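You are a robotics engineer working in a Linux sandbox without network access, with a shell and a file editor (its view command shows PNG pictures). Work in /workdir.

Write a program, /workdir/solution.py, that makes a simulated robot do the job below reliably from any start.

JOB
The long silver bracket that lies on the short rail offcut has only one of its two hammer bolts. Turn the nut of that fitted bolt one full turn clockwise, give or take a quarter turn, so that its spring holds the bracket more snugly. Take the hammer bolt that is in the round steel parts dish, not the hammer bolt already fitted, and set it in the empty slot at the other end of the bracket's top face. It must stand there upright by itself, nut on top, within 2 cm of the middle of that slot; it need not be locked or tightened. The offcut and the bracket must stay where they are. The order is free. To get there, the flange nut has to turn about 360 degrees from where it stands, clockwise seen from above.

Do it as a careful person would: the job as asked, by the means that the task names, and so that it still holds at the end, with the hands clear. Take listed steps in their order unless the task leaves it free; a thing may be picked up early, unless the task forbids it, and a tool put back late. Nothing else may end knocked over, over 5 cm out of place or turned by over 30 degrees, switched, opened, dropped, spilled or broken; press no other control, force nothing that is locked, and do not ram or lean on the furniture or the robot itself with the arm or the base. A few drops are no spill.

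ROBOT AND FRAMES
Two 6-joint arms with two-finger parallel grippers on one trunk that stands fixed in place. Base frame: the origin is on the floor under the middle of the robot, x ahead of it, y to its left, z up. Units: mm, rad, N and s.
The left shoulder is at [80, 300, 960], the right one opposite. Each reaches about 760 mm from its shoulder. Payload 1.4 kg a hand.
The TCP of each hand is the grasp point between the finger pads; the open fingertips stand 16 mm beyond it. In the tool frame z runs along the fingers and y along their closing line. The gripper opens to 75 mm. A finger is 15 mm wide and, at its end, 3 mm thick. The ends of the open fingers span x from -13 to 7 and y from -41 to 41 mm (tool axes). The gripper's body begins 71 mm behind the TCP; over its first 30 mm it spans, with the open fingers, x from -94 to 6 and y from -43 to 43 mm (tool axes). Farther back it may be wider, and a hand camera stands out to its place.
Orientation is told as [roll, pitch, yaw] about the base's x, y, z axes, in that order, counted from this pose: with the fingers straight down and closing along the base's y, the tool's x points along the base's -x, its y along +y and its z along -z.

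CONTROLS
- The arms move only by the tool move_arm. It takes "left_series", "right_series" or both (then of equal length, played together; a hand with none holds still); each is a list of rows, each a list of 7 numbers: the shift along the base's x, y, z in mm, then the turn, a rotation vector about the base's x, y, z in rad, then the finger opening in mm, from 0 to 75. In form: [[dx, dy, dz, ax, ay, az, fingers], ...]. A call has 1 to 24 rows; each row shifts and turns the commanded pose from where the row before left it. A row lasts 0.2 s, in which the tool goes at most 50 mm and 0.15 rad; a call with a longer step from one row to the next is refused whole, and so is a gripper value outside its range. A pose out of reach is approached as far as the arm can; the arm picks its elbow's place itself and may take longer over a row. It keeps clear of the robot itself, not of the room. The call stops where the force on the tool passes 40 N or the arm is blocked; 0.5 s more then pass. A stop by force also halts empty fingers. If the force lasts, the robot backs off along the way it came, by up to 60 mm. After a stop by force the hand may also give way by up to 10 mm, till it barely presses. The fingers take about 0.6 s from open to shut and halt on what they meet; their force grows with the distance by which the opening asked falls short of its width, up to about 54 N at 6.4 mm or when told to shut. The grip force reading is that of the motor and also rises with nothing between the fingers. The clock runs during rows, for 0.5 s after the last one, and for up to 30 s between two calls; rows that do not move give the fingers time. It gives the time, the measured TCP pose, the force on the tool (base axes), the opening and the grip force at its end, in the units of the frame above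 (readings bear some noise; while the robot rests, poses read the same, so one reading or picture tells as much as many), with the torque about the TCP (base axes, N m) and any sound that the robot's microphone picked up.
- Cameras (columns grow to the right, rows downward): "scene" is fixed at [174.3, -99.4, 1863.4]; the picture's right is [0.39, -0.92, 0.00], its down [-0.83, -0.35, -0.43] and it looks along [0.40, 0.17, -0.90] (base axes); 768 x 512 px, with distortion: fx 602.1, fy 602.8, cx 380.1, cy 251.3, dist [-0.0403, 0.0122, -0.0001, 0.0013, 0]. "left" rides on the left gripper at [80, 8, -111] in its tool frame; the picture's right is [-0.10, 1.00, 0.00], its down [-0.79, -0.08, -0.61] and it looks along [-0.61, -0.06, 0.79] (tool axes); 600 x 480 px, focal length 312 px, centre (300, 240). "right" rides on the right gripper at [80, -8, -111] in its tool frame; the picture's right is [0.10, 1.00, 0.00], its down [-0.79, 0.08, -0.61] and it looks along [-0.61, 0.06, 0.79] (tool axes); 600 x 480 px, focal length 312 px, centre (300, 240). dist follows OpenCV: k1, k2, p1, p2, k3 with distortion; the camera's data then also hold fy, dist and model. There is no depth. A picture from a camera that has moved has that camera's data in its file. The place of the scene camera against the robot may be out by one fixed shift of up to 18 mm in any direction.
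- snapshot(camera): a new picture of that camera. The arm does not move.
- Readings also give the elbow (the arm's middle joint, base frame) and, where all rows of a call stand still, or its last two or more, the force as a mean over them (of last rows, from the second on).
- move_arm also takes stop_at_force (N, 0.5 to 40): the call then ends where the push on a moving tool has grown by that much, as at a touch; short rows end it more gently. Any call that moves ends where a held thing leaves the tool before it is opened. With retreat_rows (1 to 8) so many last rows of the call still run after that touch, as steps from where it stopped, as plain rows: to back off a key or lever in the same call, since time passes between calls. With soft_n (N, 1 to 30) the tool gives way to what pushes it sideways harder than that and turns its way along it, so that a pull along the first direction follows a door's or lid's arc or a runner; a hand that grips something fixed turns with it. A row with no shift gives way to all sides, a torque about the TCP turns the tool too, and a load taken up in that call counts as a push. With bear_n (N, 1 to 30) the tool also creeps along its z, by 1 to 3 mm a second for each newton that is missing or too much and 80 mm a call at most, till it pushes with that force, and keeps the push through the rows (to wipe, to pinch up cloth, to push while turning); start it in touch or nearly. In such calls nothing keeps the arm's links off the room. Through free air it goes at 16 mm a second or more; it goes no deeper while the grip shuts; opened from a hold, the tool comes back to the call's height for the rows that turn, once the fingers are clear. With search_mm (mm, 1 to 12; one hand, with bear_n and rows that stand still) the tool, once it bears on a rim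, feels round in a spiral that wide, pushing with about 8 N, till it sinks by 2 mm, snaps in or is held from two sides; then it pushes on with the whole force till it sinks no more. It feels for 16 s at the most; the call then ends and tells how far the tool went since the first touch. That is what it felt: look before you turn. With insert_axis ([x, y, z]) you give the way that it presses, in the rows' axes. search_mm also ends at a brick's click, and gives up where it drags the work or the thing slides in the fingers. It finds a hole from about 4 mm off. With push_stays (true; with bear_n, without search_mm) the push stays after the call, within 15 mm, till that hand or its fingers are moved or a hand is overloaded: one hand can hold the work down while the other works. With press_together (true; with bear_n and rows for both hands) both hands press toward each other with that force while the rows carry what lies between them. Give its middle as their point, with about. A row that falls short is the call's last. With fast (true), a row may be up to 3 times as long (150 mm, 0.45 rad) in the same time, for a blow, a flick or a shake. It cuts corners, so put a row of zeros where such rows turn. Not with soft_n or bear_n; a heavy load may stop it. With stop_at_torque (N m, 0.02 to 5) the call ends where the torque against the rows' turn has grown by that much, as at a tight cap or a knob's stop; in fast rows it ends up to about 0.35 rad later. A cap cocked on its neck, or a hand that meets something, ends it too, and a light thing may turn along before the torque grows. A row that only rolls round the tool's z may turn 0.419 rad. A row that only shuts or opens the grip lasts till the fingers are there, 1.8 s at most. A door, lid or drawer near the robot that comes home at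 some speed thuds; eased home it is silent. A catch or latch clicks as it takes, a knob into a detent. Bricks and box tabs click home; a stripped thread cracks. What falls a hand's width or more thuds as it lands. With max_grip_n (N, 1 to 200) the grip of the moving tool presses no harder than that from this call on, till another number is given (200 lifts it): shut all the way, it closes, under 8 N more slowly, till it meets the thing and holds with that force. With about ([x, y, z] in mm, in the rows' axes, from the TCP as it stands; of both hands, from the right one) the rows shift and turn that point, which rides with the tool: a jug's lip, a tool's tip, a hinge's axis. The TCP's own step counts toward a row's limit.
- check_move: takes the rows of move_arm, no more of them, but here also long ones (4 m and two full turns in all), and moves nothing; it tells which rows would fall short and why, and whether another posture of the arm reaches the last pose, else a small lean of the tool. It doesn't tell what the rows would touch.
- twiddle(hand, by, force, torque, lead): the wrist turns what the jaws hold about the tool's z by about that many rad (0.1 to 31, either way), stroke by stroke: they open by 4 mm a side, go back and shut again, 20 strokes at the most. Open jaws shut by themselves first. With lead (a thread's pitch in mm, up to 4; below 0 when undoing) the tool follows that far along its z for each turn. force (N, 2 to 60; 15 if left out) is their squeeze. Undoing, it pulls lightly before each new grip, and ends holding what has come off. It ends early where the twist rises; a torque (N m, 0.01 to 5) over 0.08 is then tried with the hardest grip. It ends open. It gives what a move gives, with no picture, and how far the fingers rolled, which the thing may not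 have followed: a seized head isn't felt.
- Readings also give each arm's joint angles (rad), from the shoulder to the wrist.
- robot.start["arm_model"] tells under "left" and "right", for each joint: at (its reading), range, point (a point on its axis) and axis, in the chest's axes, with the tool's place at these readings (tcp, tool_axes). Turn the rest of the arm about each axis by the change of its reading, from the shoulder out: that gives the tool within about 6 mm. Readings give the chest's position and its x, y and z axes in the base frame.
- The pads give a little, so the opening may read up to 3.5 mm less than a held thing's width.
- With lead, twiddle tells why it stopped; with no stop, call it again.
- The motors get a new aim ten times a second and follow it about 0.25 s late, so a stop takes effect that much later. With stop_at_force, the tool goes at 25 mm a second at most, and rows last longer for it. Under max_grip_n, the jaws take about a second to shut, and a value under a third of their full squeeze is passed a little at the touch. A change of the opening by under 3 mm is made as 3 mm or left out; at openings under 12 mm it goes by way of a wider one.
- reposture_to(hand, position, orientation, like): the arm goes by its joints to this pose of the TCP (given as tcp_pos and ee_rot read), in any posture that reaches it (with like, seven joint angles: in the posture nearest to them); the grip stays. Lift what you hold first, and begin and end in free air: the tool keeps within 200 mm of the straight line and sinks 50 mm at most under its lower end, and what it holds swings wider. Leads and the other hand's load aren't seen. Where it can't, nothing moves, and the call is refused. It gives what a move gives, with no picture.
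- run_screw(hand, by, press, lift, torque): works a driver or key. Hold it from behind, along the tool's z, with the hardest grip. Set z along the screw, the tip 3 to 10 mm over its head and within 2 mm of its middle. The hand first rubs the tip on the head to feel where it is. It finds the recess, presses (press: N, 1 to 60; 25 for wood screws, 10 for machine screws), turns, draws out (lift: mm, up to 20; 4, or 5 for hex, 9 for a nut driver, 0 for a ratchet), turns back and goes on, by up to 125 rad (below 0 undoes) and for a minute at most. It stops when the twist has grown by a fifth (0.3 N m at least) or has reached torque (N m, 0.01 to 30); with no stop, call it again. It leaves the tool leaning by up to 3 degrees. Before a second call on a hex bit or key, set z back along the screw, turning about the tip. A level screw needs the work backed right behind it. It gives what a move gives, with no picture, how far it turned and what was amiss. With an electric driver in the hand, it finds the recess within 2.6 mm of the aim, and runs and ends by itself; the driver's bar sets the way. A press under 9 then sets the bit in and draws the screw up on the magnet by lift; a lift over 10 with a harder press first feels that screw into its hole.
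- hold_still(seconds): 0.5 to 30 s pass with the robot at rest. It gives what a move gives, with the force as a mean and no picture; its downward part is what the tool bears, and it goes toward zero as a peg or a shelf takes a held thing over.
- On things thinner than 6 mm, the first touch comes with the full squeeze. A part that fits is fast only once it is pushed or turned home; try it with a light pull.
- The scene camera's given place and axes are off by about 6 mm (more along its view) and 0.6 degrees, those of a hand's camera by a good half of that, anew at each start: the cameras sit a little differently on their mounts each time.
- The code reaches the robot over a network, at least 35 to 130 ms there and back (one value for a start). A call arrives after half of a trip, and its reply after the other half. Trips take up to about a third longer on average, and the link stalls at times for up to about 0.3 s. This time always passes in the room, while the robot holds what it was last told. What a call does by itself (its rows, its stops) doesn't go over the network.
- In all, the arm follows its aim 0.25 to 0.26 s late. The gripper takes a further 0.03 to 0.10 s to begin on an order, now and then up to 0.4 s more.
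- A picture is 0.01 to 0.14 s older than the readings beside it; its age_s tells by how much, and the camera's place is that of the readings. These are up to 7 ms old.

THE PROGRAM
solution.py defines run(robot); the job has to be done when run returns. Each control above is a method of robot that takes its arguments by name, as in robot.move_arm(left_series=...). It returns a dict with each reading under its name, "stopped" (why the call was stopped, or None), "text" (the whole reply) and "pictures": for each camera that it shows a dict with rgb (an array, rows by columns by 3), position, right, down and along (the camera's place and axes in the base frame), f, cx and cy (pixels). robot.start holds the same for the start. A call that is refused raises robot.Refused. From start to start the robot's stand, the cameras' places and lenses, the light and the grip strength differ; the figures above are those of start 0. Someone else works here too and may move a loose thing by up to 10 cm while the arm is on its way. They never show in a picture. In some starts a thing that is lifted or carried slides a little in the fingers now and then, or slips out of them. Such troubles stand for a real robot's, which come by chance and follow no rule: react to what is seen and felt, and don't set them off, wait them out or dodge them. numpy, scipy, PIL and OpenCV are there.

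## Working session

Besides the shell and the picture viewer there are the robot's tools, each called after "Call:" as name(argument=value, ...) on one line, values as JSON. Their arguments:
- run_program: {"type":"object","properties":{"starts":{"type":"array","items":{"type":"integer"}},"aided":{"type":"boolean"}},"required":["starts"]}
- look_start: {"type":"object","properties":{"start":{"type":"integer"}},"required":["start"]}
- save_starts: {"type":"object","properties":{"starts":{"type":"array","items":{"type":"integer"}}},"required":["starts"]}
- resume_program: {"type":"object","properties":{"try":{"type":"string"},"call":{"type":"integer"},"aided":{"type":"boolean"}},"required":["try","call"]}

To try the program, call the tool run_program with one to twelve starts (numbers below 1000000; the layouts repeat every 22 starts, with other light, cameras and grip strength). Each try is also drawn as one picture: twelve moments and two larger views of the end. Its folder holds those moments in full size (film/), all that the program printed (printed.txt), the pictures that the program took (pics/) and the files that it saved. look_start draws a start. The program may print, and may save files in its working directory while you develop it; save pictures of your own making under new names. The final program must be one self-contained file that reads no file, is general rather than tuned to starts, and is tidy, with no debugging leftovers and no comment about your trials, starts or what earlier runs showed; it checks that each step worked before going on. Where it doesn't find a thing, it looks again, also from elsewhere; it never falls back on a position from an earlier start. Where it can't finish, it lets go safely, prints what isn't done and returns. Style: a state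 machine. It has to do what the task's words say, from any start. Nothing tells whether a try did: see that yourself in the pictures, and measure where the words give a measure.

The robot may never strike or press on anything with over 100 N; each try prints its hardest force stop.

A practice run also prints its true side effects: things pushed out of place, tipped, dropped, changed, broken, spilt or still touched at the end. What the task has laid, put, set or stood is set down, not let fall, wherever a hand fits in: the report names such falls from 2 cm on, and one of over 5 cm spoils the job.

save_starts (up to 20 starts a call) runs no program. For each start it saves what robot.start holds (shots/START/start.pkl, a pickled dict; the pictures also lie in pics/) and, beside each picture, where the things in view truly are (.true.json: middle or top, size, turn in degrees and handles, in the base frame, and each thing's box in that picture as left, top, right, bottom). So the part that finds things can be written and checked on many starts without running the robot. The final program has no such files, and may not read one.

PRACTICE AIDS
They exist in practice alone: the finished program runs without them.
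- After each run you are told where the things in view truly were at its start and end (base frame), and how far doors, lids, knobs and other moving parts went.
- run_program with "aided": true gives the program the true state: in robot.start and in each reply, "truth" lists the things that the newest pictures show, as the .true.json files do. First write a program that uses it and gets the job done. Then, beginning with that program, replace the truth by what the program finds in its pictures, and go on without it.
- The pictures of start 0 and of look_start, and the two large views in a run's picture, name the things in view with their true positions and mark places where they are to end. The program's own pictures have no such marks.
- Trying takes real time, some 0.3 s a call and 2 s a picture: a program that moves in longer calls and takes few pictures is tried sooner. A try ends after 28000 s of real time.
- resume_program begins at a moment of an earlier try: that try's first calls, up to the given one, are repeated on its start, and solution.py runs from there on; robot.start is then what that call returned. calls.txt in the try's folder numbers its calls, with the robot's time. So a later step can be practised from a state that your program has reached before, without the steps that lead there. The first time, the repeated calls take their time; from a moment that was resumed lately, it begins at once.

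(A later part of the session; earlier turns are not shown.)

```bash
cd /workdir && cat src/*.py > /tmp/all.py && sed -n 1,420p /tmp/all.py
```

```text
"""Turns the fitted nut one turn clockwise and stands the spare hammer bolt in the bracket's empty slot."""

from collections import Counter, namedtuple
from contextlib import suppress
from functools import cached_property

import cv2
import numpy as np
from scipy.spatial.transform import Rotation

BENCH_HEIGHT = 850.0

# ---------------------------------------------------------------------------
# Geometry. Poses are 4 x 4 matrices; lengths are in mm, angles in rad.
# ---------------------------------------------------------------------------

DEG = np.pi / 180
EX, EY, EZ = np.eye(3)
FINGERS_DOWN = np.diag([-1.0, 1.0, -1.0])


def turn(vector):
    return cv2.Rodrigues(np.asarray(vector, float))[0]


def turn_of(matrix):
    return Rotation.from_matrix(matrix).as_rotvec()


def pose(position=(0, 0, 0), rotation=np.eye(3)):
    result = np.eye(4)
    result[:3, :3], result[:3, 3] = rotation, position
    return result


def inverse(frame):
    return pose(-frame[:3, :3].T @ frame[:3, 3], frame[:3, :3].T)


def apply(frame, points):
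    return np.asarray(points, float) @ frame[:3, :3].T + frame[:3, 3]


def shifted(frame, shift):
    return pose(shift) @ frame


def turned(frame, vector, pivot):
    rotation = turn(vector)
    return pose(pivot - rotation @ pivot, rotation) @ frame


def offset(start, end):
    """The shift and the rotation vector that lead from one pose to another."""
    return np.r_[end[:3, 3] - start[:3, 3], turn_of(end[:3, :3] @ start[:3, :3].T)]


def moved(frame, step):
    return pose(frame[:3, 3] + step[:3], turn(step[3:]) @ frame[:3, :3])


def yaw_of(frame):
    return np.arctan2(frame[1, 0], frame[0, 0])


def lean_of(frame):
    return np.arccos(min(1.0, frame[2, 2]))


def along(heading):
    return np.array([np.cos(heading), np.sin(heading), 0.0])


def level(position, yaw):
    return pose(position, turn(yaw * EZ))


def wrap(angle, period):
    return (angle + period / 2) % period - period / 2


def hand_pose(position, tilt, heading):
    """A tool pose with level jaws whose fingers lean from straight down toward the heading."""
    return pose(position, turn(heading * EZ) @ turn(-tilt * EY) @ FINGERS_DOWN)


# ---------------------------------------------------------------------------
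# Shapes of the things. An outline is a list of points with their tangents.
# ---------------------------------------------------------------------------

# The rail frame lies on the bracket's top face, on the axis of the fitted bolt;
# x runs along the bracket's slots and away from its hanging leg.
BENCH_Z = -108.0
SLOT = np.array([-2.2, -100.0, 0.0])
SLOT_HALF = (18.2, 6.8)
SLOT_DEPTH = 8.0
FITTED_FOOT_Z = -22.0
FITTED_WASHER_Z = 22.0

# The bolt frame lies under the middle of the hammer head; x runs along the head.
HEAD_HALF = (17.0, 6.0)
HEAD_HEIGHT, HEAD_ROUNDING = 11.0, 6.0
WASHER_Z, WASHER_RADIUS, WASHER_THICKNESS = 11.0, 18.05, 2.8
FLANGE_Z, FLANGE_RADIUS = (34.4, 35.7), 12.85
HEX_Z, HEX_FLATS = (37.5, 45.5), 17.7
STUD_Z, STUD_RADIUS = 51.6, 5.3
NUT_PITCH = 1.75

# The dish frame lies on the bench under the middle of the dish.
DISH_RIM_RADIUS, DISH_RIM_Z = 75.0, 42.0
DISH_FLOOR_RADIUS, DISH_FLOOR_Z = 61.0, 14.0

# One finger as the hand camera sees it, in tool axes, y counted from its pad.
FINGER = np.array([(-36.8, 1.2, -20.0), (-6.7, 0.0, 15.4), (6.1, 0.1, 15.5),
                   (6.1, 2.8, 15.5), (6.3, 7.4, -11.6), (6.5, 17.0, -35.0)])


def line(start, end, count):
    start, end = np.asarray(start, float), np.asarray(end, float)
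    points = np.linspace(start, end, count)
    return np.hstack([points, np.tile((end - start) / np.linalg.norm(end - start), (count, 1))])


def arc(centre, radius, first, last, count, u=EX, v=EY):
    angle = np.linspace(first, last, count)[:, None]
    points = np.asarray(centre) + radius * (np.cos(angle) * u + np.sin(angle) * v)
    return np.hstack([points, np.cos(angle) * v - np.sin(angle) * u])


def window(centre, u, half_u, v, half_v, spacing):
    """The four sides of a slot, without its rounded corners."""
    sides = []
    for lengthwise, reach, across, side in ((u, half_u - 2.5, v, half_v), (v, half_v - 2.5, u, half_u)):
        for middle in (centre + side * across, centre - side * across):
            sides.append(line(middle - reach * lengthwise, middle + reach * lengthwise, int(2 * reach / spacing) + 1))
    return np.vstack(sides)


def unhidden(outline, eye, is_solid, depth):
    """The outline points whose line of sight does not pass through the solid."""
    rays = eye - outline[:, :3]
    rays /= np.linalg.norm(rays, axis=1, keepdims=True)
    steps = np.geomspace(1.0, depth, 28)[:, None, None]
    return outline[~is_solid(outline[:, :3] + steps * rays).any(axis=0)]


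def in_bolt(points, washer_z=WASHER_Z):
    x, y, z = np.moveaxis(points, -1, 0)
    profile = [(washer_z, 0), (washer_z + 0.5, 16.8), (washer_z + 2.5, 16.8), (washer_z + 3.2, 15), (32, 11),
               (34.6, 12), (35.2, 12), (37.5, 8.5), (45, 8.5), (45.5, 4.8), (51.2, 4.8), (51.5, 0)]
    rounded_side = np.where(x < 0, y, -y)
    head = np.hypot(np.maximum(abs(x) - 11.5, 0), np.maximum(rounded_side - 0.5, 0)) < 5
    head &= (abs(y) < HEAD_HALF[1] - 0.4) & (z > 0.3) & (z < washer_z + 0.5)
    return head | (np.hypot(x, y) < np.interp(z, *zip(*profile)))


def in_rail(points):
    x, y, z = np.moveaxis(points, -1, 0)
    rail = np.hypot(np.maximum(abs(x) - 41, 0), np.maximum(abs(z + 58) - 41, 0)) < 8.5
    bracket = np.hypot(np.maximum(-49 - x, 0), np.maximum(z + 9, 0)) < 8.6
    bracket &= (x < 25.7) & (z > -83.7) & (abs(y + 50) < 79.7)
    bolt = in_bolt(points - FITTED_FOOT_Z * EZ, FITTED_WASHER_Z)
    return (rail & (abs(y) < 149.7)) | bracket | bolt


def over_rim(points, eye, margin):
    """Which of these points the dish's wall does not hide."""
    rays = eye - points
    a, b = (rays[:, :2] ** 2).sum(axis=1), (rays[:, :2] * points[:, :2]).sum(axis=1)
    c = (points[:, :2] ** 2).sum(axis=1) - DISH_RIM_RADIUS ** 2
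    share = (np.sqrt(np.maximum(b * b - a * c, 0)) - b) / a
    return (c > 0) | (points[:, 2] + share * rays[:, 2] > DISH_RIM_Z + margin)


def grazing_angles(eye, centre, radius):
    """Where the lines of sight touch an upright cylinder."""
    x, y, _ = eye - centre
    return np.arctan2(y, x) + np.array([-1, 1]) * np.arccos(min(1.0, radius / np.hypot(x, y)))


def upright(centre, radius, angle, low, high, count):
    foot = centre + radius * along(angle)
    return line(foot + low * EZ, foot + high * EZ, count)


def disc(eye, radius, low, high, count):
    """The silhouette of a thin disc seen from above."""
    facing, axis = np.arctan2(eye[1], eye[0]), np.zeros(3)
    parts = [arc((0, 0, low + 0.2), radius - 0.2, facing - 1.35, facing + 1.35, count)]
    parts += [arc((0, 0, high - 0.2), radius - 0.2, facing + 1.5 * side, facing + 1.95 * side, 5) for side in (-1, 1)]
    parts += [upright(axis, radius, angle, (2 * low + high) / 3, (low + 2 * high) / 3, 2)
              for angle in grazing_angles(eye, axis, radius)]
    return np.vstack(parts)


def stud(eye):
    top, axis = np.arctan2(eye[1], eye[0]) + np.pi * (eye[2] > STUD_Z), np.zeros(3)
    sides = [upright(axis, STUD_RADIUS, angle, HEX_Z[1] + 1.5, STUD_Z - 1, 4) for angle in grazing_angles(eye, axis, STUD_RADIUS)]
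    return np.vstack([arc((0, 0, STUD_Z), STUD_RADIUS - 0.5, top - 1.14, top + 1.14, 8), *sides])


def washer(eye):
    return disc(eye, WASHER_RADIUS, WASHER_Z, WASHER_Z + WASHER_THICKNESS, 26)


def flange(eye):
    return disc(eye, FLANGE_RADIUS, *FLANGE_Z, 14)


def hexagon(eye, phase):
    """The edges of the nut; at phase 0 two of its flats face along y."""
    edges = []
    for corner in phase + np.arange(6) * np.pi / 3:
        out, flat, other_flat = (along(corner + angle) for angle in (0, np.pi / 6, -np.pi / 6))
        foot = HEX_FLATS / np.sqrt(3) * out
        if max((eye - foot) @ flat, (eye - foot) @ other_flat) > 0:
            edges.append(line(foot + (HEX_Z[0] + 0.3) * EZ, foot + (HEX_Z[1] - 1.5) * EZ, 7))
        middle, half = HEX_FLATS / 2 * flat + (HEX_Z[1] - 0.3) * EZ, 3.3 * np.cross(EZ, flat)
        edges.append(line(middle - half, middle + half, 4))
    return np.vstack(edges)


def hammer_head(eye):
    """Two opposite corners of the head are sharp, the others are rounded."""
    long, wide = HEAD_HALF
    edges = []
    for side in (-1, 1):
        sharp, centre = side * np.array([long, wide, 0]), side * np.array([HEAD_ROUNDING - long, wide - HEAD_ROUNDING, 0])
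        first = side * np.pi / 2
        edges += [line(sharp - side * EX, (centre[0], sharp[1], 0), 14), line(sharp - side * EY, (sharp[0], -centre[1], 0), 5),
                  line(sharp + EZ, sharp + (HEAD_HEIGHT - 1) * EZ, 8), arc(centre, HEAD_ROUNDING, first + 0.15, first + 1.42, 6)]
        edges += [upright(centre, HEAD_ROUNDING, angle, 1, HEAD_HEIGHT - 1, 8)
                  for angle in grazing_angles(eye, centre, HEAD_ROUNDING) if (angle - first) % (2 * np.pi) < np.pi / 2]
    return np.vstack(edges)


def visible(*parts):
    """An outline function for these parts of a loose bolt."""
    return lambda eye: unhidden(np.vstack([part(eye) for part in parts]), eye, in_bolt, 50)


def nut_at(phase):
    return lambda eye: hexagon(eye, phase)


def bolt_hulls():
    """Two convex point sets that hold a bolt."""
    head = [(x * HEAD_HALF[0], y * HEAD_HALF[1], z) for x in (-1, 1) for y in (-1, 1) for z in (0, HEAD_HEIGHT)]
    rings = [arc((0, 0, z), radius, 0, 5.9, 16)[:, :3] for z, radius in ((WASHER_Z, WASHER_RADIUS), (STUD_Z, 9))]
    return np.array(head), np.vstack(rings)


def rail_outline(eye):
    parts = [window(SLOT, EX, SLOT_HALF[0], EY, SLOT_HALF[1], 1.2),
             line((SLOT[0] - SLOT_HALF[0], -4, 0), (SLOT[0] - SLOT_HALF[0], 4, 0), 6),
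             line((26, -126, 0), (26, 26, 0), 26),
             line((-58, -126, -84), (-58, 26, -84), 20),
             window(np.array([0, 99.8, -8]), EX, 7, EY, 22.2, 2.5),
             window(np.array([-50, 99.8, -58]), EZ, 7, EY, 22.2, 4),
             arc((0, 50, -8), 6.7, 0, 6.0, 20),
             disc(eye, WASHER_RADIUS, 0, WASHER_THICKNESS, 26),
             stud(eye - FITTED_FOOT_Z * EZ) + [0, 0, FITTED_FOOT_Z, 0, 0, 0]]
    graze = np.arctan2(eye[2] + 17, eye[0] - 41) - np.arccos(9 / np.hypot(eye[2] + 17, eye[0] - 41))
    far = np.array([41 + 9 * np.cos(graze), 0, -17 + 9 * np.sin(graze)])
    parts.append(line(far - 146 * EY, far + 146 * EY, 50))
    for y in (-150, 150):
        parts += [line((-41, y, -8), (41, y, -8), 16), line((-50, y, -99), (-50, y, -17), 12),
                  line((50, y, -99), (50, y, -17), 12)]
    for y in (-130, 30):
        parts += [line((-48, y, 0), (22, y, 0), 16), line((-58, y, -80), (-58, y, -11), 12)]
    for y in (-100, 0):
        parts.append(window(np.array([-58, y, -55.9]), EY, SLOT_HALF[1], EZ, SLOT_HALF[0], 3))
    return unhidden(np.vstack(parts), eye, in_rail, 160)


def dish_outline(eye):
    floor = arc((0, 0, DISH_FLOOR_Z), DISH_FLOOR_RADIUS, 0, 6.2, 50)
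    return np.vstack([arc((0, 0, DISH_RIM_Z - 1), DISH_RIM_RADIUS, 0, 6.2, 80), floor[over_rim(floor[:, :3], eye, 1)]])


def finger_corners(opening, side):
    return (FINGER + opening / 2 * EY) * (1, side, 1)


def finger_outline(opening):
    parts = []
    for side in (-1, 1):
        corners = finger_corners(opening, side)
        for start, end, count, spare in zip(corners, corners[1:], (16, 6, 5, 14, 12), (0.1, 0.3, 0.3, 0.1, 0.1)):
            parts.append(line(start + spare * (end - start), end - spare * (end - start), count))
    return np.vstack(parts)


# ---------------------------------------------------------------------------
# Vision: outlines are laid on the edges of a picture.
# ---------------------------------------------------------------------------

DIRECTIONS = 12


class Picture:
    """One picture with its lens and its edges. Points are given in the camera's own axes."""

    def __init__(self, shot):
        self.rgb = np.asarray(shot["rgb"])
        self.camera = pose(shot["position"], np.column_stack([shot["right"], shot["down"], shot["along"]]))
        self.focal = np.array([shot["f"], shot.get("fy", shot["f"])], float)
        self.centre = np.array([shot["cx"], shot["cy"]], float) - 0.5
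        self.distortion = np.asarray(shot.get("dist", np.zeros(5)), float)
        self.free = np.ones(self.rgb.shape[:2], np.uint8)
        self.slope_x, self.slope_y = colour_slopes(self.rgb)

    def project(self, points):
        depth = np.maximum(points[..., 2], 1.0)
        x, y = points[..., 0] / depth, points[..., 1] / depth
        k1, k2, p1, p2, k3 = self.distortion
        r2 = np.minimum(x * x + y * y, 2.0)
        gain = 1 + r2 * (k1 + r2 * (k2 + r2 * k3))
        bent = np.stack([x * gain + 2 * p1 * x * y + p2 * (r2 + 2 * x * x),
                         y * gain + 2 * p2 * x * y + p1 * (r2 + 2 * y * y)], axis=-1)
        return bent * self.focal + self.centre

    def cover(self, points):
        """Marks the part of the picture behind these points as hidden."""
        hull = cv2.convexHull(np.round(self.project(points)).astype(np.int32))
        cv2.fillConvexPoly(self.free, hull, 0)
        cv2.polylines(self.free, [hull], True, 0, 5)

    def trace(self, outline, placement):
        """Points, pixels and pixel normals of the part of an outline that is in view."""
        points = apply(placement, outline[:, :3])
        pixels = self.project(points)
        tangents = self.project(points + 0.1 * outline[:, 3:] @ placement[:3, :3].T) - pixels
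        normals = tangents[:, ::-1] * (-1, 1) / (np.linalg.norm(tangents, axis=1, keepdims=True) + 1e-9)
        inside = (points[:, 2] > 20) & (pixels > 3).all(axis=1) & (pixels < np.array(self.free.shape[::-1]) - 4).all(axis=1)
        column, row = np.round(pixels[inside]).astype(int).T
        inside[inside] = self.free[row, column] > 0
        return points[inside], pixels[inside], normals[inside]

    def nearest_edges(self, pixels, normals, width):
        """For each pixel, how far along its normal the best edge lies, and how good it is (0 to 1)."""
        steps = np.linspace(-2 * width - 1, 2 * width + 1, int(8 * width) + 9)
        spots = (pixels[:, None] + steps[:, None] * normals[:, None]).astype(np.float32)
        slope_x, slope_y = (cv2.remap(slope, spots, None, cv2.INTER_CUBIC) for slope in (self.slope_x, self.slope_y))
        nx, ny = normals[:, 0, None, None], normals[:, 1, None, None]
        across = np.linalg.norm(slope_x * nx + slope_y * ny, axis=2)
        lengthwise = np.linalg.norm(slope_y * nx - slope_x * ny, axis=2)
        before, here, after = across[:, :-2], across[:, 1:-1], across[:, 2:]
        places = steps[1:-1] + (steps[1] - steps[0]) * 0.5 * (before - after) / np.minimum(before - 2 * here + after, -1e-6)
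        merit = here ** 2 / (here ** 2 + 3 * lengthwise[:, 1:-1] ** 2 + 1e-6) * here / (here + 8)
        merit *= (here >= before) & (here > after)
        merit *= np.exp(-0.5 * (places / width) ** 2)
        best = np.arange(len(pixels)), merit.argmax(axis=1)
        return np.where(merit[best] > 0, places[best], 0), merit[best]

    @cached_property
    def edge_maps(self):
        return edge_maps(self.slope_x, self.slope_y)


def colour_slopes(rgb):
    smooth = cv2.GaussianBlur(rgb.astype(np.float32), (0, 0), 0.7)
    return cv2.Sobel(smooth, -1, 1, 0, scale=0.125), cv2.Sobel(smooth, -1, 0, 1, scale=0.125)


def edge_maps(slope_x, slope_y):
    """For each edge direction, how much more edge there is near a pixel than in its surroundings."""
    xx, yy, xy = ((a * b).sum(axis=2) for a, b in ((slope_x, slope_x), (slope_y, slope_y), (slope_x, slope_y)))
    strength, direction = np.sqrt(np.hypot(xx - yy, 2 * xy)), 0.5 * np.arctan2(2 * xy, xx - yy)
    maps = []
    for k in range(DIRECTIONS):
        edges = (strength / (strength + 15) * np.cos(direction - k * np.pi / DIRECTIONS) ** 8).astype(np.float32)
        maps.append(cv2.GaussianBlur(edges, (0, 0), 1.3) - cv2.GaussianBlur(edges, (0, 0), 7))
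    return np.array(maps)


def shift_scores(maps, pixels, normals, reach):
    """How well the pixels lie on edges of their own direction, for every shift within reach (columns, rows)."""
    kinds = np.round(np.arctan2(normals[:, 1], normals[:, 0]) * DIRECTIONS / np.pi).astype(int) % DIRECTIONS
    scores = np.zeros((2 * reach[1] + 1, 2 * reach[0] + 1), np.float32)
    for kind, (column, row) in zip(kinds, np.round(pixels).astype(int) - reach):
        part = maps[kind, max(row, 0):max(row + len(scores), 0), max(column, 0):max(column + scores.shape[1], 0)]
        scores[max(-row, 0):, max(-column, 0):][:part.shape[0], :part.shape[1]] += part
    return scores


def best_shift(scores):
    row, column = np.unravel_index(scores.argmax(), scores.shape)
    return scores[row, column], np.array([column, row]) - np.array(scores.shape[::-1]) // 2


def slides(frame, spreads):
    """Ways in which a thing may be out of place: shifts along a frame's axes, one spread each."""
    return np.hstack([(frame[:3, :3] * spreads).T, np.zeros((3, 3))])


def swings(frame, spreads):
    """Likewise, turns about a frame's axes."""
    axes = (frame[:3, :3] * spreads).T
    return np.hstack([np.cross(frame[:3, 3], axes), axes])


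def displaced(placement, doubts, amounts):
    """The placement after these amounts of each doubt, turning about its own origin for accuracy."""
    twist = amounts @ doubts
    return moved(placement, np.r_[twist[:3] + np.cross(twist[3:], placement[:3, 3]), twist[3:]])


def pixel_rates(picture, points, doubts):
    """How the pixels of the points move with each doubt: points by doubts by 2."""
    motion = doubts[:, :3] + np.cross(doubts[:, 3:], points[:, None])
    return (picture.project(points[:, None] + 1e-3 * motion) - picture.project(points)[:, None]) * 1e3


class Fit(namedtuple("Fit", "placement quality points")):
    """A thing's pose in the camera, how well its outline lies on edges (0 to 1), and with how many points."""

    @property
    def weight(self):
        return self.quality * np.sqrt(self.points)
```

```bash
cd /workdir && sed -n 420,815p /tmp/all.py
```

```text
        return self.quality * np.sqrt(self.points)


def refine(picture, outline_from, guess, doubts, amounts=None, widths=(3, 2, 1.5, 1, 1, 0.8, 0.8)):
    """Moves a guessed placement (thing in camera) within its doubts till the outline lies on edges."""
    amounts = np.zeros(len(doubts)) if amounts is None else amounts
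    for count, width in enumerate(widths):
        placement = displaced(guess, doubts, amounts)
        if count % 3 == 0:
            outline = outline_from(inverse(placement)[:3, 3])
        points, pixels, normals = picture.trace(outline, placement)
        if len(points) < 20:
            return Fit(placement, 0.0, 0)
        gaps, merit = picture.nearest_edges(pixels, normals, width)
        rates = np.einsum("pdi,pi->pd", pixel_rates(picture, points, doubts), normals)
        step = np.zeros(len(doubts))
        for _ in range(4):
            weights = merit / (1 + ((gaps - rates @ step) / (0.6 * width)) ** 2) / width ** 2
            step = np.linalg.solve(rates.T @ (rates * weights[:, None]) + np.eye(len(doubts)),
                                   rates.T @ (weights * gaps) - amounts)
        amounts = amounts + step
    return Fit(displaced(guess, doubts, amounts), float(merit.mean()), len(points))


def locate(picture, outline_from, guess, doubts, trials=12, finalists=4):
    """Like refine, for a guess that may be many pixels out: tries ever closer about the best placements so far."""
    random = np.random.default_rng(0)
    outline = outline_from(inverse(guess)[:3, 3])
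    points = picture.trace(outline, guess)[0]
    if len(points) < 20:
        return Fit(guess, 0.0, 0)
    drift = pixel_rates(picture, points, doubts).mean(axis=0)
    reach = np.clip(3.5 * np.linalg.norm(drift, axis=0), 4, 140).astype(int)
    undo = np.linalg.pinv(drift)

    def attempt(amounts, reach):
        _, pixels, normals = picture.trace(outline, displaced(guess, doubts, amounts))
        score, shift = best_shift(shift_scores(picture.edge_maps, pixels, normals, reach))
        return score, amounts + shift @ undo

    def stir(spread):
        amounts = spread * random.normal(size=len(doubts))
        return amounts - amounts @ drift @ undo

    found = sorted((attempt(stir(1.3 * (trial > 0)), reach) for trial in range(trials)), key=lambda entry: -entry[0])
    fits = []
    for best in found[:finalists]:
        for spread in np.geomspace(0.8, 0.2, trials):
            best = max(best, attempt(best[1] + stir(spread), np.minimum(reach, 12)), key=lambda entry: entry[0])
        fits.append(refine(picture, outline_from, guess, doubts, best[1], (4, 3, 2, 1.5, 1, 1, 0.8, 0.8)))
    return max(fits, key=lambda fit: fit.weight)


def follow(picture, outline_from, guess, doubts, wide_doubts):
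    """Like locate, for a thing that has most likely stayed as it was, but may have moved."""
    stayed, strayed = (locate(picture, outline_from, guess, ways, trials=14, finalists=6) for ways in (doubts, wide_doubts))
    return strayed if strayed.quality > 0.37 and strayed.weight > 1.2 * stayed.weight else stayed


def best_turn(picture, outline_from, placement, angles):
    """The turn about a thing's upright axis at which an outline lies best on edges."""
    merits = []
    for angle in angles:
        candidate = placement @ level((0, 0, 0), angle)
        _, pixels, normals = picture.trace(outline_from(inverse(candidate)[:3, 3]), candidate)
        merits.append(picture.nearest_edges(pixels, normals, 0.8)[1].sum() / (len(pixels) + 8) if len(pixels) else 0.0)
    return angles[int(np.argmax(merits))]


def fit_nut(picture, placement, spreads):
    """Refines the placement of a bolt's nut, whichever way that is turned."""
    guesses = (placement @ level((0, 0, 0), yaw) for yaw in np.arange(0, 60, 15) * DEG)
    doubts = np.vstack([slides(placement, spreads), swings(placement, [0, 0, 10 * DEG])])
    return max((refine(picture, visible(flange, stud, nut_at(0)), guess, doubts) for guess in guesses), key=lambda fit: fit.quality)


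class Survey:
    """The scene camera's picture redrawn as a map of one level plane in front of the robot."""

    CELL = 2.0
    MIDDLE, HALF = np.array([600.0, 0.0]), np.array([150, 250])

    def __init__(self, picture, height):
        self.picture, self.height = picture, height
        x, y = np.meshgrid(*(middle + self.CELL * np.arange(-half, half + 1) for middle, half in zip(self.MIDDLE, self.HALF)))
        pixels = picture.project(apply(inverse(picture.camera), np.dstack([x, y, np.full_like(x, height)])))
        self.rgb = cv2.remap(picture.rgb, pixels.astype(np.float32), None, cv2.INTER_LINEAR, borderMode=cv2.BORDER_REPLICATE)
        self.maps = edge_maps(*colour_slopes(self.rgb))

    def search(self, outline, yaws):
        """The best level poses of an outline's flat top, the best first."""
        found = []
        for yaw in yaws:
            rotation = turn(yaw * EZ)[:2, :2]
            normals = outline[:, [4, 3]] * (-1, 1) @ rotation.T
            scores = shift_scores(self.maps, outline[:, :2] @ rotation.T / self.CELL + self.HALF, normals, self.HALF)
            score, shift = best_shift(scores)
            found.append((score, level([*(self.MIDDLE + self.CELL * shift), self.height], yaw)))
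        return [place for _, place in sorted(found, key=lambda entry: -entry[0])]


def settle_on_bench(picture, outline_from, place, height_spread):
    """Refines a level pose in the scene camera's picture."""
    guess = inverse(picture.camera) @ place
    doubts = np.vstack([slides(guess, [15, 15, height_spread]), swings(guess, [0, 0, 4 * DEG])])
    fit = locate(picture, outline_from, guess, doubts, trials=10, finalists=2)
    return fit._replace(placement=picture.camera @ fit.placement)


def find_rail(picture):
    top = rail_outline(np.array([-100.0, 0, 1000]))
    top = top[(top[:, 2] > -16) & (top[:, 2] < 6)]
    places = Survey(picture, BENCH_HEIGHT - BENCH_Z - 4).search(top, np.arange(-180, 180, 2.5) * DEG)
    return max((settle_on_bench(picture, rail_outline, shifted(place, 4 * EZ), 15) for place in places[:4]),
               key=lambda fit: fit.quality)


def find_dish(picture, bench):
    rim = arc((0, 0, 0), DISH_RIM_RADIUS - 1, 0, 6.2, 90)
    place = Survey(picture, bench + DISH_RIM_Z).search(rim, [0.0])[0]
    return settle_on_bench(picture, dish_outline, shifted(place, -DISH_RIM_Z * EZ), 3)


# ---------------------------------------------------------------------------
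# Arms
# ---------------------------------------------------------------------------

WIDE, AROUND_BOLT, AROUND_NUT, SHUT = 75, 54, 44, 0


class Trouble(Exception):
    """A step did not work."""


class NotSeen(Trouble):
    """A picture does not show a thing where it was sought."""

    def __str__(self):
        return f"{self.args[0]} is not seen"


class Kinematics:
    """One arm's joints, from the robot's own model."""

    JOINTS = [0, 1, 3, 4, 5, 6]
    ELBOW, LEAST_BEND, EASY_BEND, LIMIT_MARGIN = 2, 0.3, 0.75, 0.05

    def __init__(self, model, chest):
        self.home = np.array(model["at"])[self.JOINTS]
        self.points = apply(chest, model["point"])[self.JOINTS]
        self.axes = np.array(model["axis"])[self.JOINTS] @ chest[:3, :3].T
        self.axes /= np.linalg.norm(self.axes, axis=1, keepdims=True)
        self.tool = chest @ pose(model["tcp"], Rotation.from_matrix(np.array(model["tool_axes"]).T).as_matrix())
        self.limits = np.array(model["range"])[self.JOINTS] + (self.LIMIT_MARGIN, -self.LIMIT_MARGIN)
        self.limits[self.ELBOW, 0] = self.LEAST_BEND

    def forward(self, angles):
        """The tool's pose and the Jacobian."""
        chain, points, axes = np.eye(4), [], []
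        for point, axis, change in zip(self.points, self.axes, angles - self.home):
            points.append(apply(chain, point))
            axes.append(chain[:3, :3] @ axis)
            chain = chain @ turned(np.eye(4), change * axis, point)
        tool = chain @ self.tool
        return tool, np.hstack([np.cross(axes, tool[:3, 3] - points), axes]).T

    def solve(self, goal, angles):
        """The joint angles for a pose, sought from the given ones on; None where the arm does not reach it."""
        weights = np.array([1, 1, 1, 200, 200, 200])
        for _ in range(25):
            tool, jacobian = self.forward(angles)
            error, jacobian = offset(tool, goal) * weights, jacobian * weights[:, None]
            if np.linalg.norm(error) < 0.2:
                return angles
            step = np.linalg.solve(jacobian.T @ jacobian + 20 * np.eye(6), jacobian.T @ error)
            angles = np.clip(angles + step / max(1.0, abs(step).max() / 0.4), *self.limits.T)
        return None


class Calibration:
    """A Kalman filter for what the readings miss.

    Its state is an offset in each joint of each arm, and the shift and turn between the robot's
    frame and the one in which the scene camera has placed the things. The job works in the latter.
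    """

    JOINT_SPREAD = np.array([0.6, 0.6, 1.3, 2.2, 2.2, 2.8]) * DEG
    FRAME_SPREAD = np.array([11, 11, 9, 0.3 * DEG, 0.3 * DEG, 0.8 * DEG])
    PLAY = np.array([1.1, 1.3, 0.8, 0.3 * DEG, 0.4 * DEG, 0.4 * DEG])
    PIVOT = np.array([550, 0, BENCH_HEIGHT])

    def __init__(self):
        self.state = np.zeros(18)
        self.covariance = np.diag(np.r_[self.JOINT_SPREAD, self.JOINT_SPREAD, self.FRAME_SPREAD] ** 2)

    def effects(self, name, tool, jacobian):
        """How the state shifts and turns a tool."""
        frame = np.eye(6)
        frame[:3, 3:] = np.cross(np.eye(3), tool[:3, 3] - self.PIVOT).T
        return np.hstack([jacobian * (name == "left"), jacobian * (name == "right"), frame])

    def uncertainty(self, effects):
        return effects @ self.covariance @ effects.T + np.diag(self.PLAY ** 2)

    def update(self, effects, error):
        gain = self.covariance @ effects.T @ np.linalg.inv(self.uncertainty(effects))
        self.state += gain @ (error - effects @ self.state)
        self.covariance -= 0.8 * gain @ effects @ self.covariance


def between(start, goals, spacing):
    """Evenly spaced poses from the start through the goals; a radian counts as 200 mm."""
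    poses = []
    for goal in goals:
        step = offset(start, goal)
        count = int(max(np.linalg.norm(step[:3]), 200 * np.linalg.norm(step[3:])) / spacing) + 1
        poses += [moved(start, step * k / count) for k in range(1, count + 1)]
        start = goal
    return poses


class Hand:
    """One arm with its gripper and camera. Poses given to or by it are true ones, not readings."""

    FRICTION = np.array([3.5, 14, 6, 4, 6, 4]) / 1000
    SAG_PER_LEVER = np.array([0, 1.4, 1.6, 10, 10, 10]) / 1e5

    def __init__(self, robot, name, calibration):
        self.robot, self.name, self.calibration = robot, name, calibration
        start = robot.start
        chest = pose(start["chest position"], np.array(start["chest axes"]).T)
        self.kinematics = Kinematics(start["arm_model"][name], chest)
        self.shoulder = self.kinematics.points[1]
        self.rest = hand_pose(self.shoulder + (250, 0, 80), 30 * DEG, 0)
        self.remainder = np.zeros(6)
        self.leads, self.bears_bolt = np.outer([-1, 1], self.FRICTION), False
        self.take_readings(start)
        self.aim, self.aim_is_known, self.jaws = self.reading, True, min(self.opening, WIDE)
        self.mount = self.given_mount = inverse(self.reading) @ Picture(start["pictures"][name]).camera

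    # --- Where it is

    def take_readings(self, reply):
        rotation = Rotation.from_euler("xyz", reply[self.name + "_ee_rot"]).as_matrix()
        self.reading = pose(reply[self.name + "_tcp_pos"], rotation @ FINGERS_DOWN)
        self.opening = reply[self.name + "_opening"]
        self.posture = list(reply[self.name + "_joint angles"])
        self.angles = np.array(self.posture)[Kinematics.JOINTS]

    def effects(self, angles):
        return self.calibration.effects(self.name, *self.kinematics.forward(angles))

    def error_at(self, angles):
        return self.effects(angles) @ self.calibration.state + self.remainder

    @property
    def tool(self):
        return moved(self.reading, self.error_at(self.angles))

    @property
    def camera(self):
        return self.tool @ self.mount

    def bearing(self, spot):
        x, y, _ = spot - self.shoulder
        return np.arctan2(y, x)

    def angles_for(self, goal, angles):
        for _ in range(2):
            if angles is not None:
                angles = self.kinematics.solve(moved(goal, -self.error_at(angles)), angles)
        return angles

    def reaches(self, goal):
        angles = self.angles_for(goal, self.kinematics.home)
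        return angles is not None and angles[Kinematics.ELBOW] > Kinematics.EASY_BEND

    # --- Moving

    def send(self, aims):
        """Plays one row for each aim."""
        for first in range(0, len(aims), 24):
            part = aims[first:first + 24]
            rows = [[*map(float, offset(a, b)), float(self.jaws)] for a, b in zip([self.aim] + part, part)]
            reply = self.robot.move_arm(**{self.name + "_series": rows})
            self.take_readings(reply)
            self.aim = part[-1]
            if reply["stopped"] or "out of reach" in reply["text"]:
                self.aim, self.aim_is_known = self.reading, False
                raise Trouble(f"the {self.name} arm stopped short: {reply['stopped'] or 'out of reach'}")

    def move(self, *goals, pace=25.0, jaws=None, learning=0.0):
        """Goes through the goals at pace mm a row; each joint is led by as much as friction and load hold it back."""
        start, angles, aims = self.reading, self.angles, []
        for goal in between(self.tool, goals, 40):
            angles = self.angles_for(goal, angles)
            if angles is None:
                raise Trouble(f"the {self.name} arm does not reach that far")
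            end, jacobian = moved(goal, -self.error_at(angles)), self.kinematics.forward(angles)[1]
            way = np.clip(np.linalg.solve(jacobian, offset(start, end)) / 0.003, -1, 1)
            shares = np.array([1 - way, 1 + way]) / 2
            lead = jacobian @ ((shares * self.leads).sum(axis=0) + self.bears_bolt * self.SAG_PER_LEVER * jacobian[2])
            aims += [moved(end, lead)] if aims else [moved(start, lead), moved(end, lead)]
            start = end
        self.jaws = self.jaws if jaws is None else jaws
        self.send(between(self.aim, aims[:1], 25) + between(aims[0], aims[1:], pace) + aims[-1:])
        self.leads += learning * shares * np.clip(np.linalg.solve(jacobian, offset(self.reading, end)), -0.015, 0.015)

    def is_at(self, goal, tolerance, point):
        """Whether a point of the tool lies where the goal has it."""
        return np.linalg.norm((apply(goal, point) - apply(self.tool, point)) / tolerance) < 1

    def settle(self, goal, tolerance, point, rounds=8):
        """Creeps till the tool is at the goal, and tells whether it is."""
        for _ in range(rounds):
            if not self.is_at(goal, tolerance, point):
                self.move(goal, pace=3, learning=0.2)
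        return self.is_at(goal, tolerance, point)

    def set_jaws(self, jaws):
        self.jaws = jaws
        self.send([self.aim] * 3)

    def let_go(self, jaws):
        """Stops pushing and carrying first, so that nothing springs away when the jaws open."""
        self.bears_bolt = False
        with suppress(Trouble):
            self.move(self.tool)
        self.set_jaws(jaws)

    def go_to_rest(self, *by_way_of):
        """Ends wide open. After a stop, the arm is told its pose outright here, in free air."""
        self.move(*by_way_of, self.rest)
        self.set_jaws(WIDE)
        if not self.aim_is_known:
            orientation = Rotation.from_matrix(self.aim[:3, :3] @ FINGERS_DOWN).as_euler("xyz")
            self.take_readings(self.robot.reposture_to(hand=self.name, position=self.aim[:3, 3].tolist(),
                                                       orientation=orientation.tolist(), like=self.posture))
            self.aim_is_known = True

    def wait(self):
        """Waits till the arm has come to rest."""
        for _ in range(4):
            before = self.reading
            self.take_readings(self.robot.hold_still(seconds=0.5))
            if np.linalg.norm(offset(before, self.reading)[:3]) < 0.5:
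                break

    # --- Looking

    def look(self):
        """A new picture, with the gripper's own parts marked as hiding the view."""
        self.wait()
        picture = Picture(self.robot.snapshot(camera=self.name)["pictures"][self.name])
        if self.mount is self.given_mount:
            self.find_mount(picture)
        self.cover_gripper(picture)
        return picture

    def cover_gripper(self, picture):
        to_camera = inverse(self.mount)
        for side in (-1, 1):
            corners = finger_corners(self.opening, side)
            root = [(x, side * (self.opening / 2 + y), -64) for x, y in ((-70, 0), (7, 0), (7, 30))]
            picture.cover(apply(to_camera, np.vstack([corners[:5], root[:2]])))
            picture.cover(apply(to_camera, np.vstack([corners[4:], root])))
        picture.cover(apply(to_camera, [(x, y, z) for x in (-90, 10) for y in (-70, 70) for z in (-60, -100)]))

    def find_mount(self, picture):
        """Finds where the camera sits on the gripper, from the outline of the open fingers."""
        guess = inverse(self.given_mount)
        doubts = np.vstack([slides(np.eye(4), [3, 3, 8]), swings(np.eye(4), [0.25 * DEG] * 3)])
        fit = locate(picture, lambda eye: finger_outline(self.opening), guess, doubts, trials=40, finalists=6)
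        if fit.quality < 0.55:
            raise NotSeen(f"the {self.name} gripper")
        self.mount = inverse(fit.placement)

    def in_camera(self, place):
        return inverse(self.camera) @ place

    def doubts(self):
        """The ways in which the room may be out of place in this hand's camera."""
        base_at_tcp = self.in_camera(pose(self.tool[:3, 3]))
        motions = np.vstack([slides(base_at_tcp, np.ones(3)), swings(base_at_tcp, np.ones(3))])
        spreads = np.linalg.cholesky(self.calibration.uncertainty(self.effects(self.angles)) + np.diag(2 * Calibration.PLAY) ** 2)
        return spreads.T @ motions

    def learn(self, place, placement):
        """Corrects the readings so that a thing at a known place appears as it was seen."""
        effects, error = self.effects(self.angles), offset(self.reading, place @ inverse(placement) @ inverse(self.mount))
        self.calibration.update(effects, error)
        self.remainder = error - effects @ self.calibration.state


# ---------------------------------------------------------------------------
# The job
```

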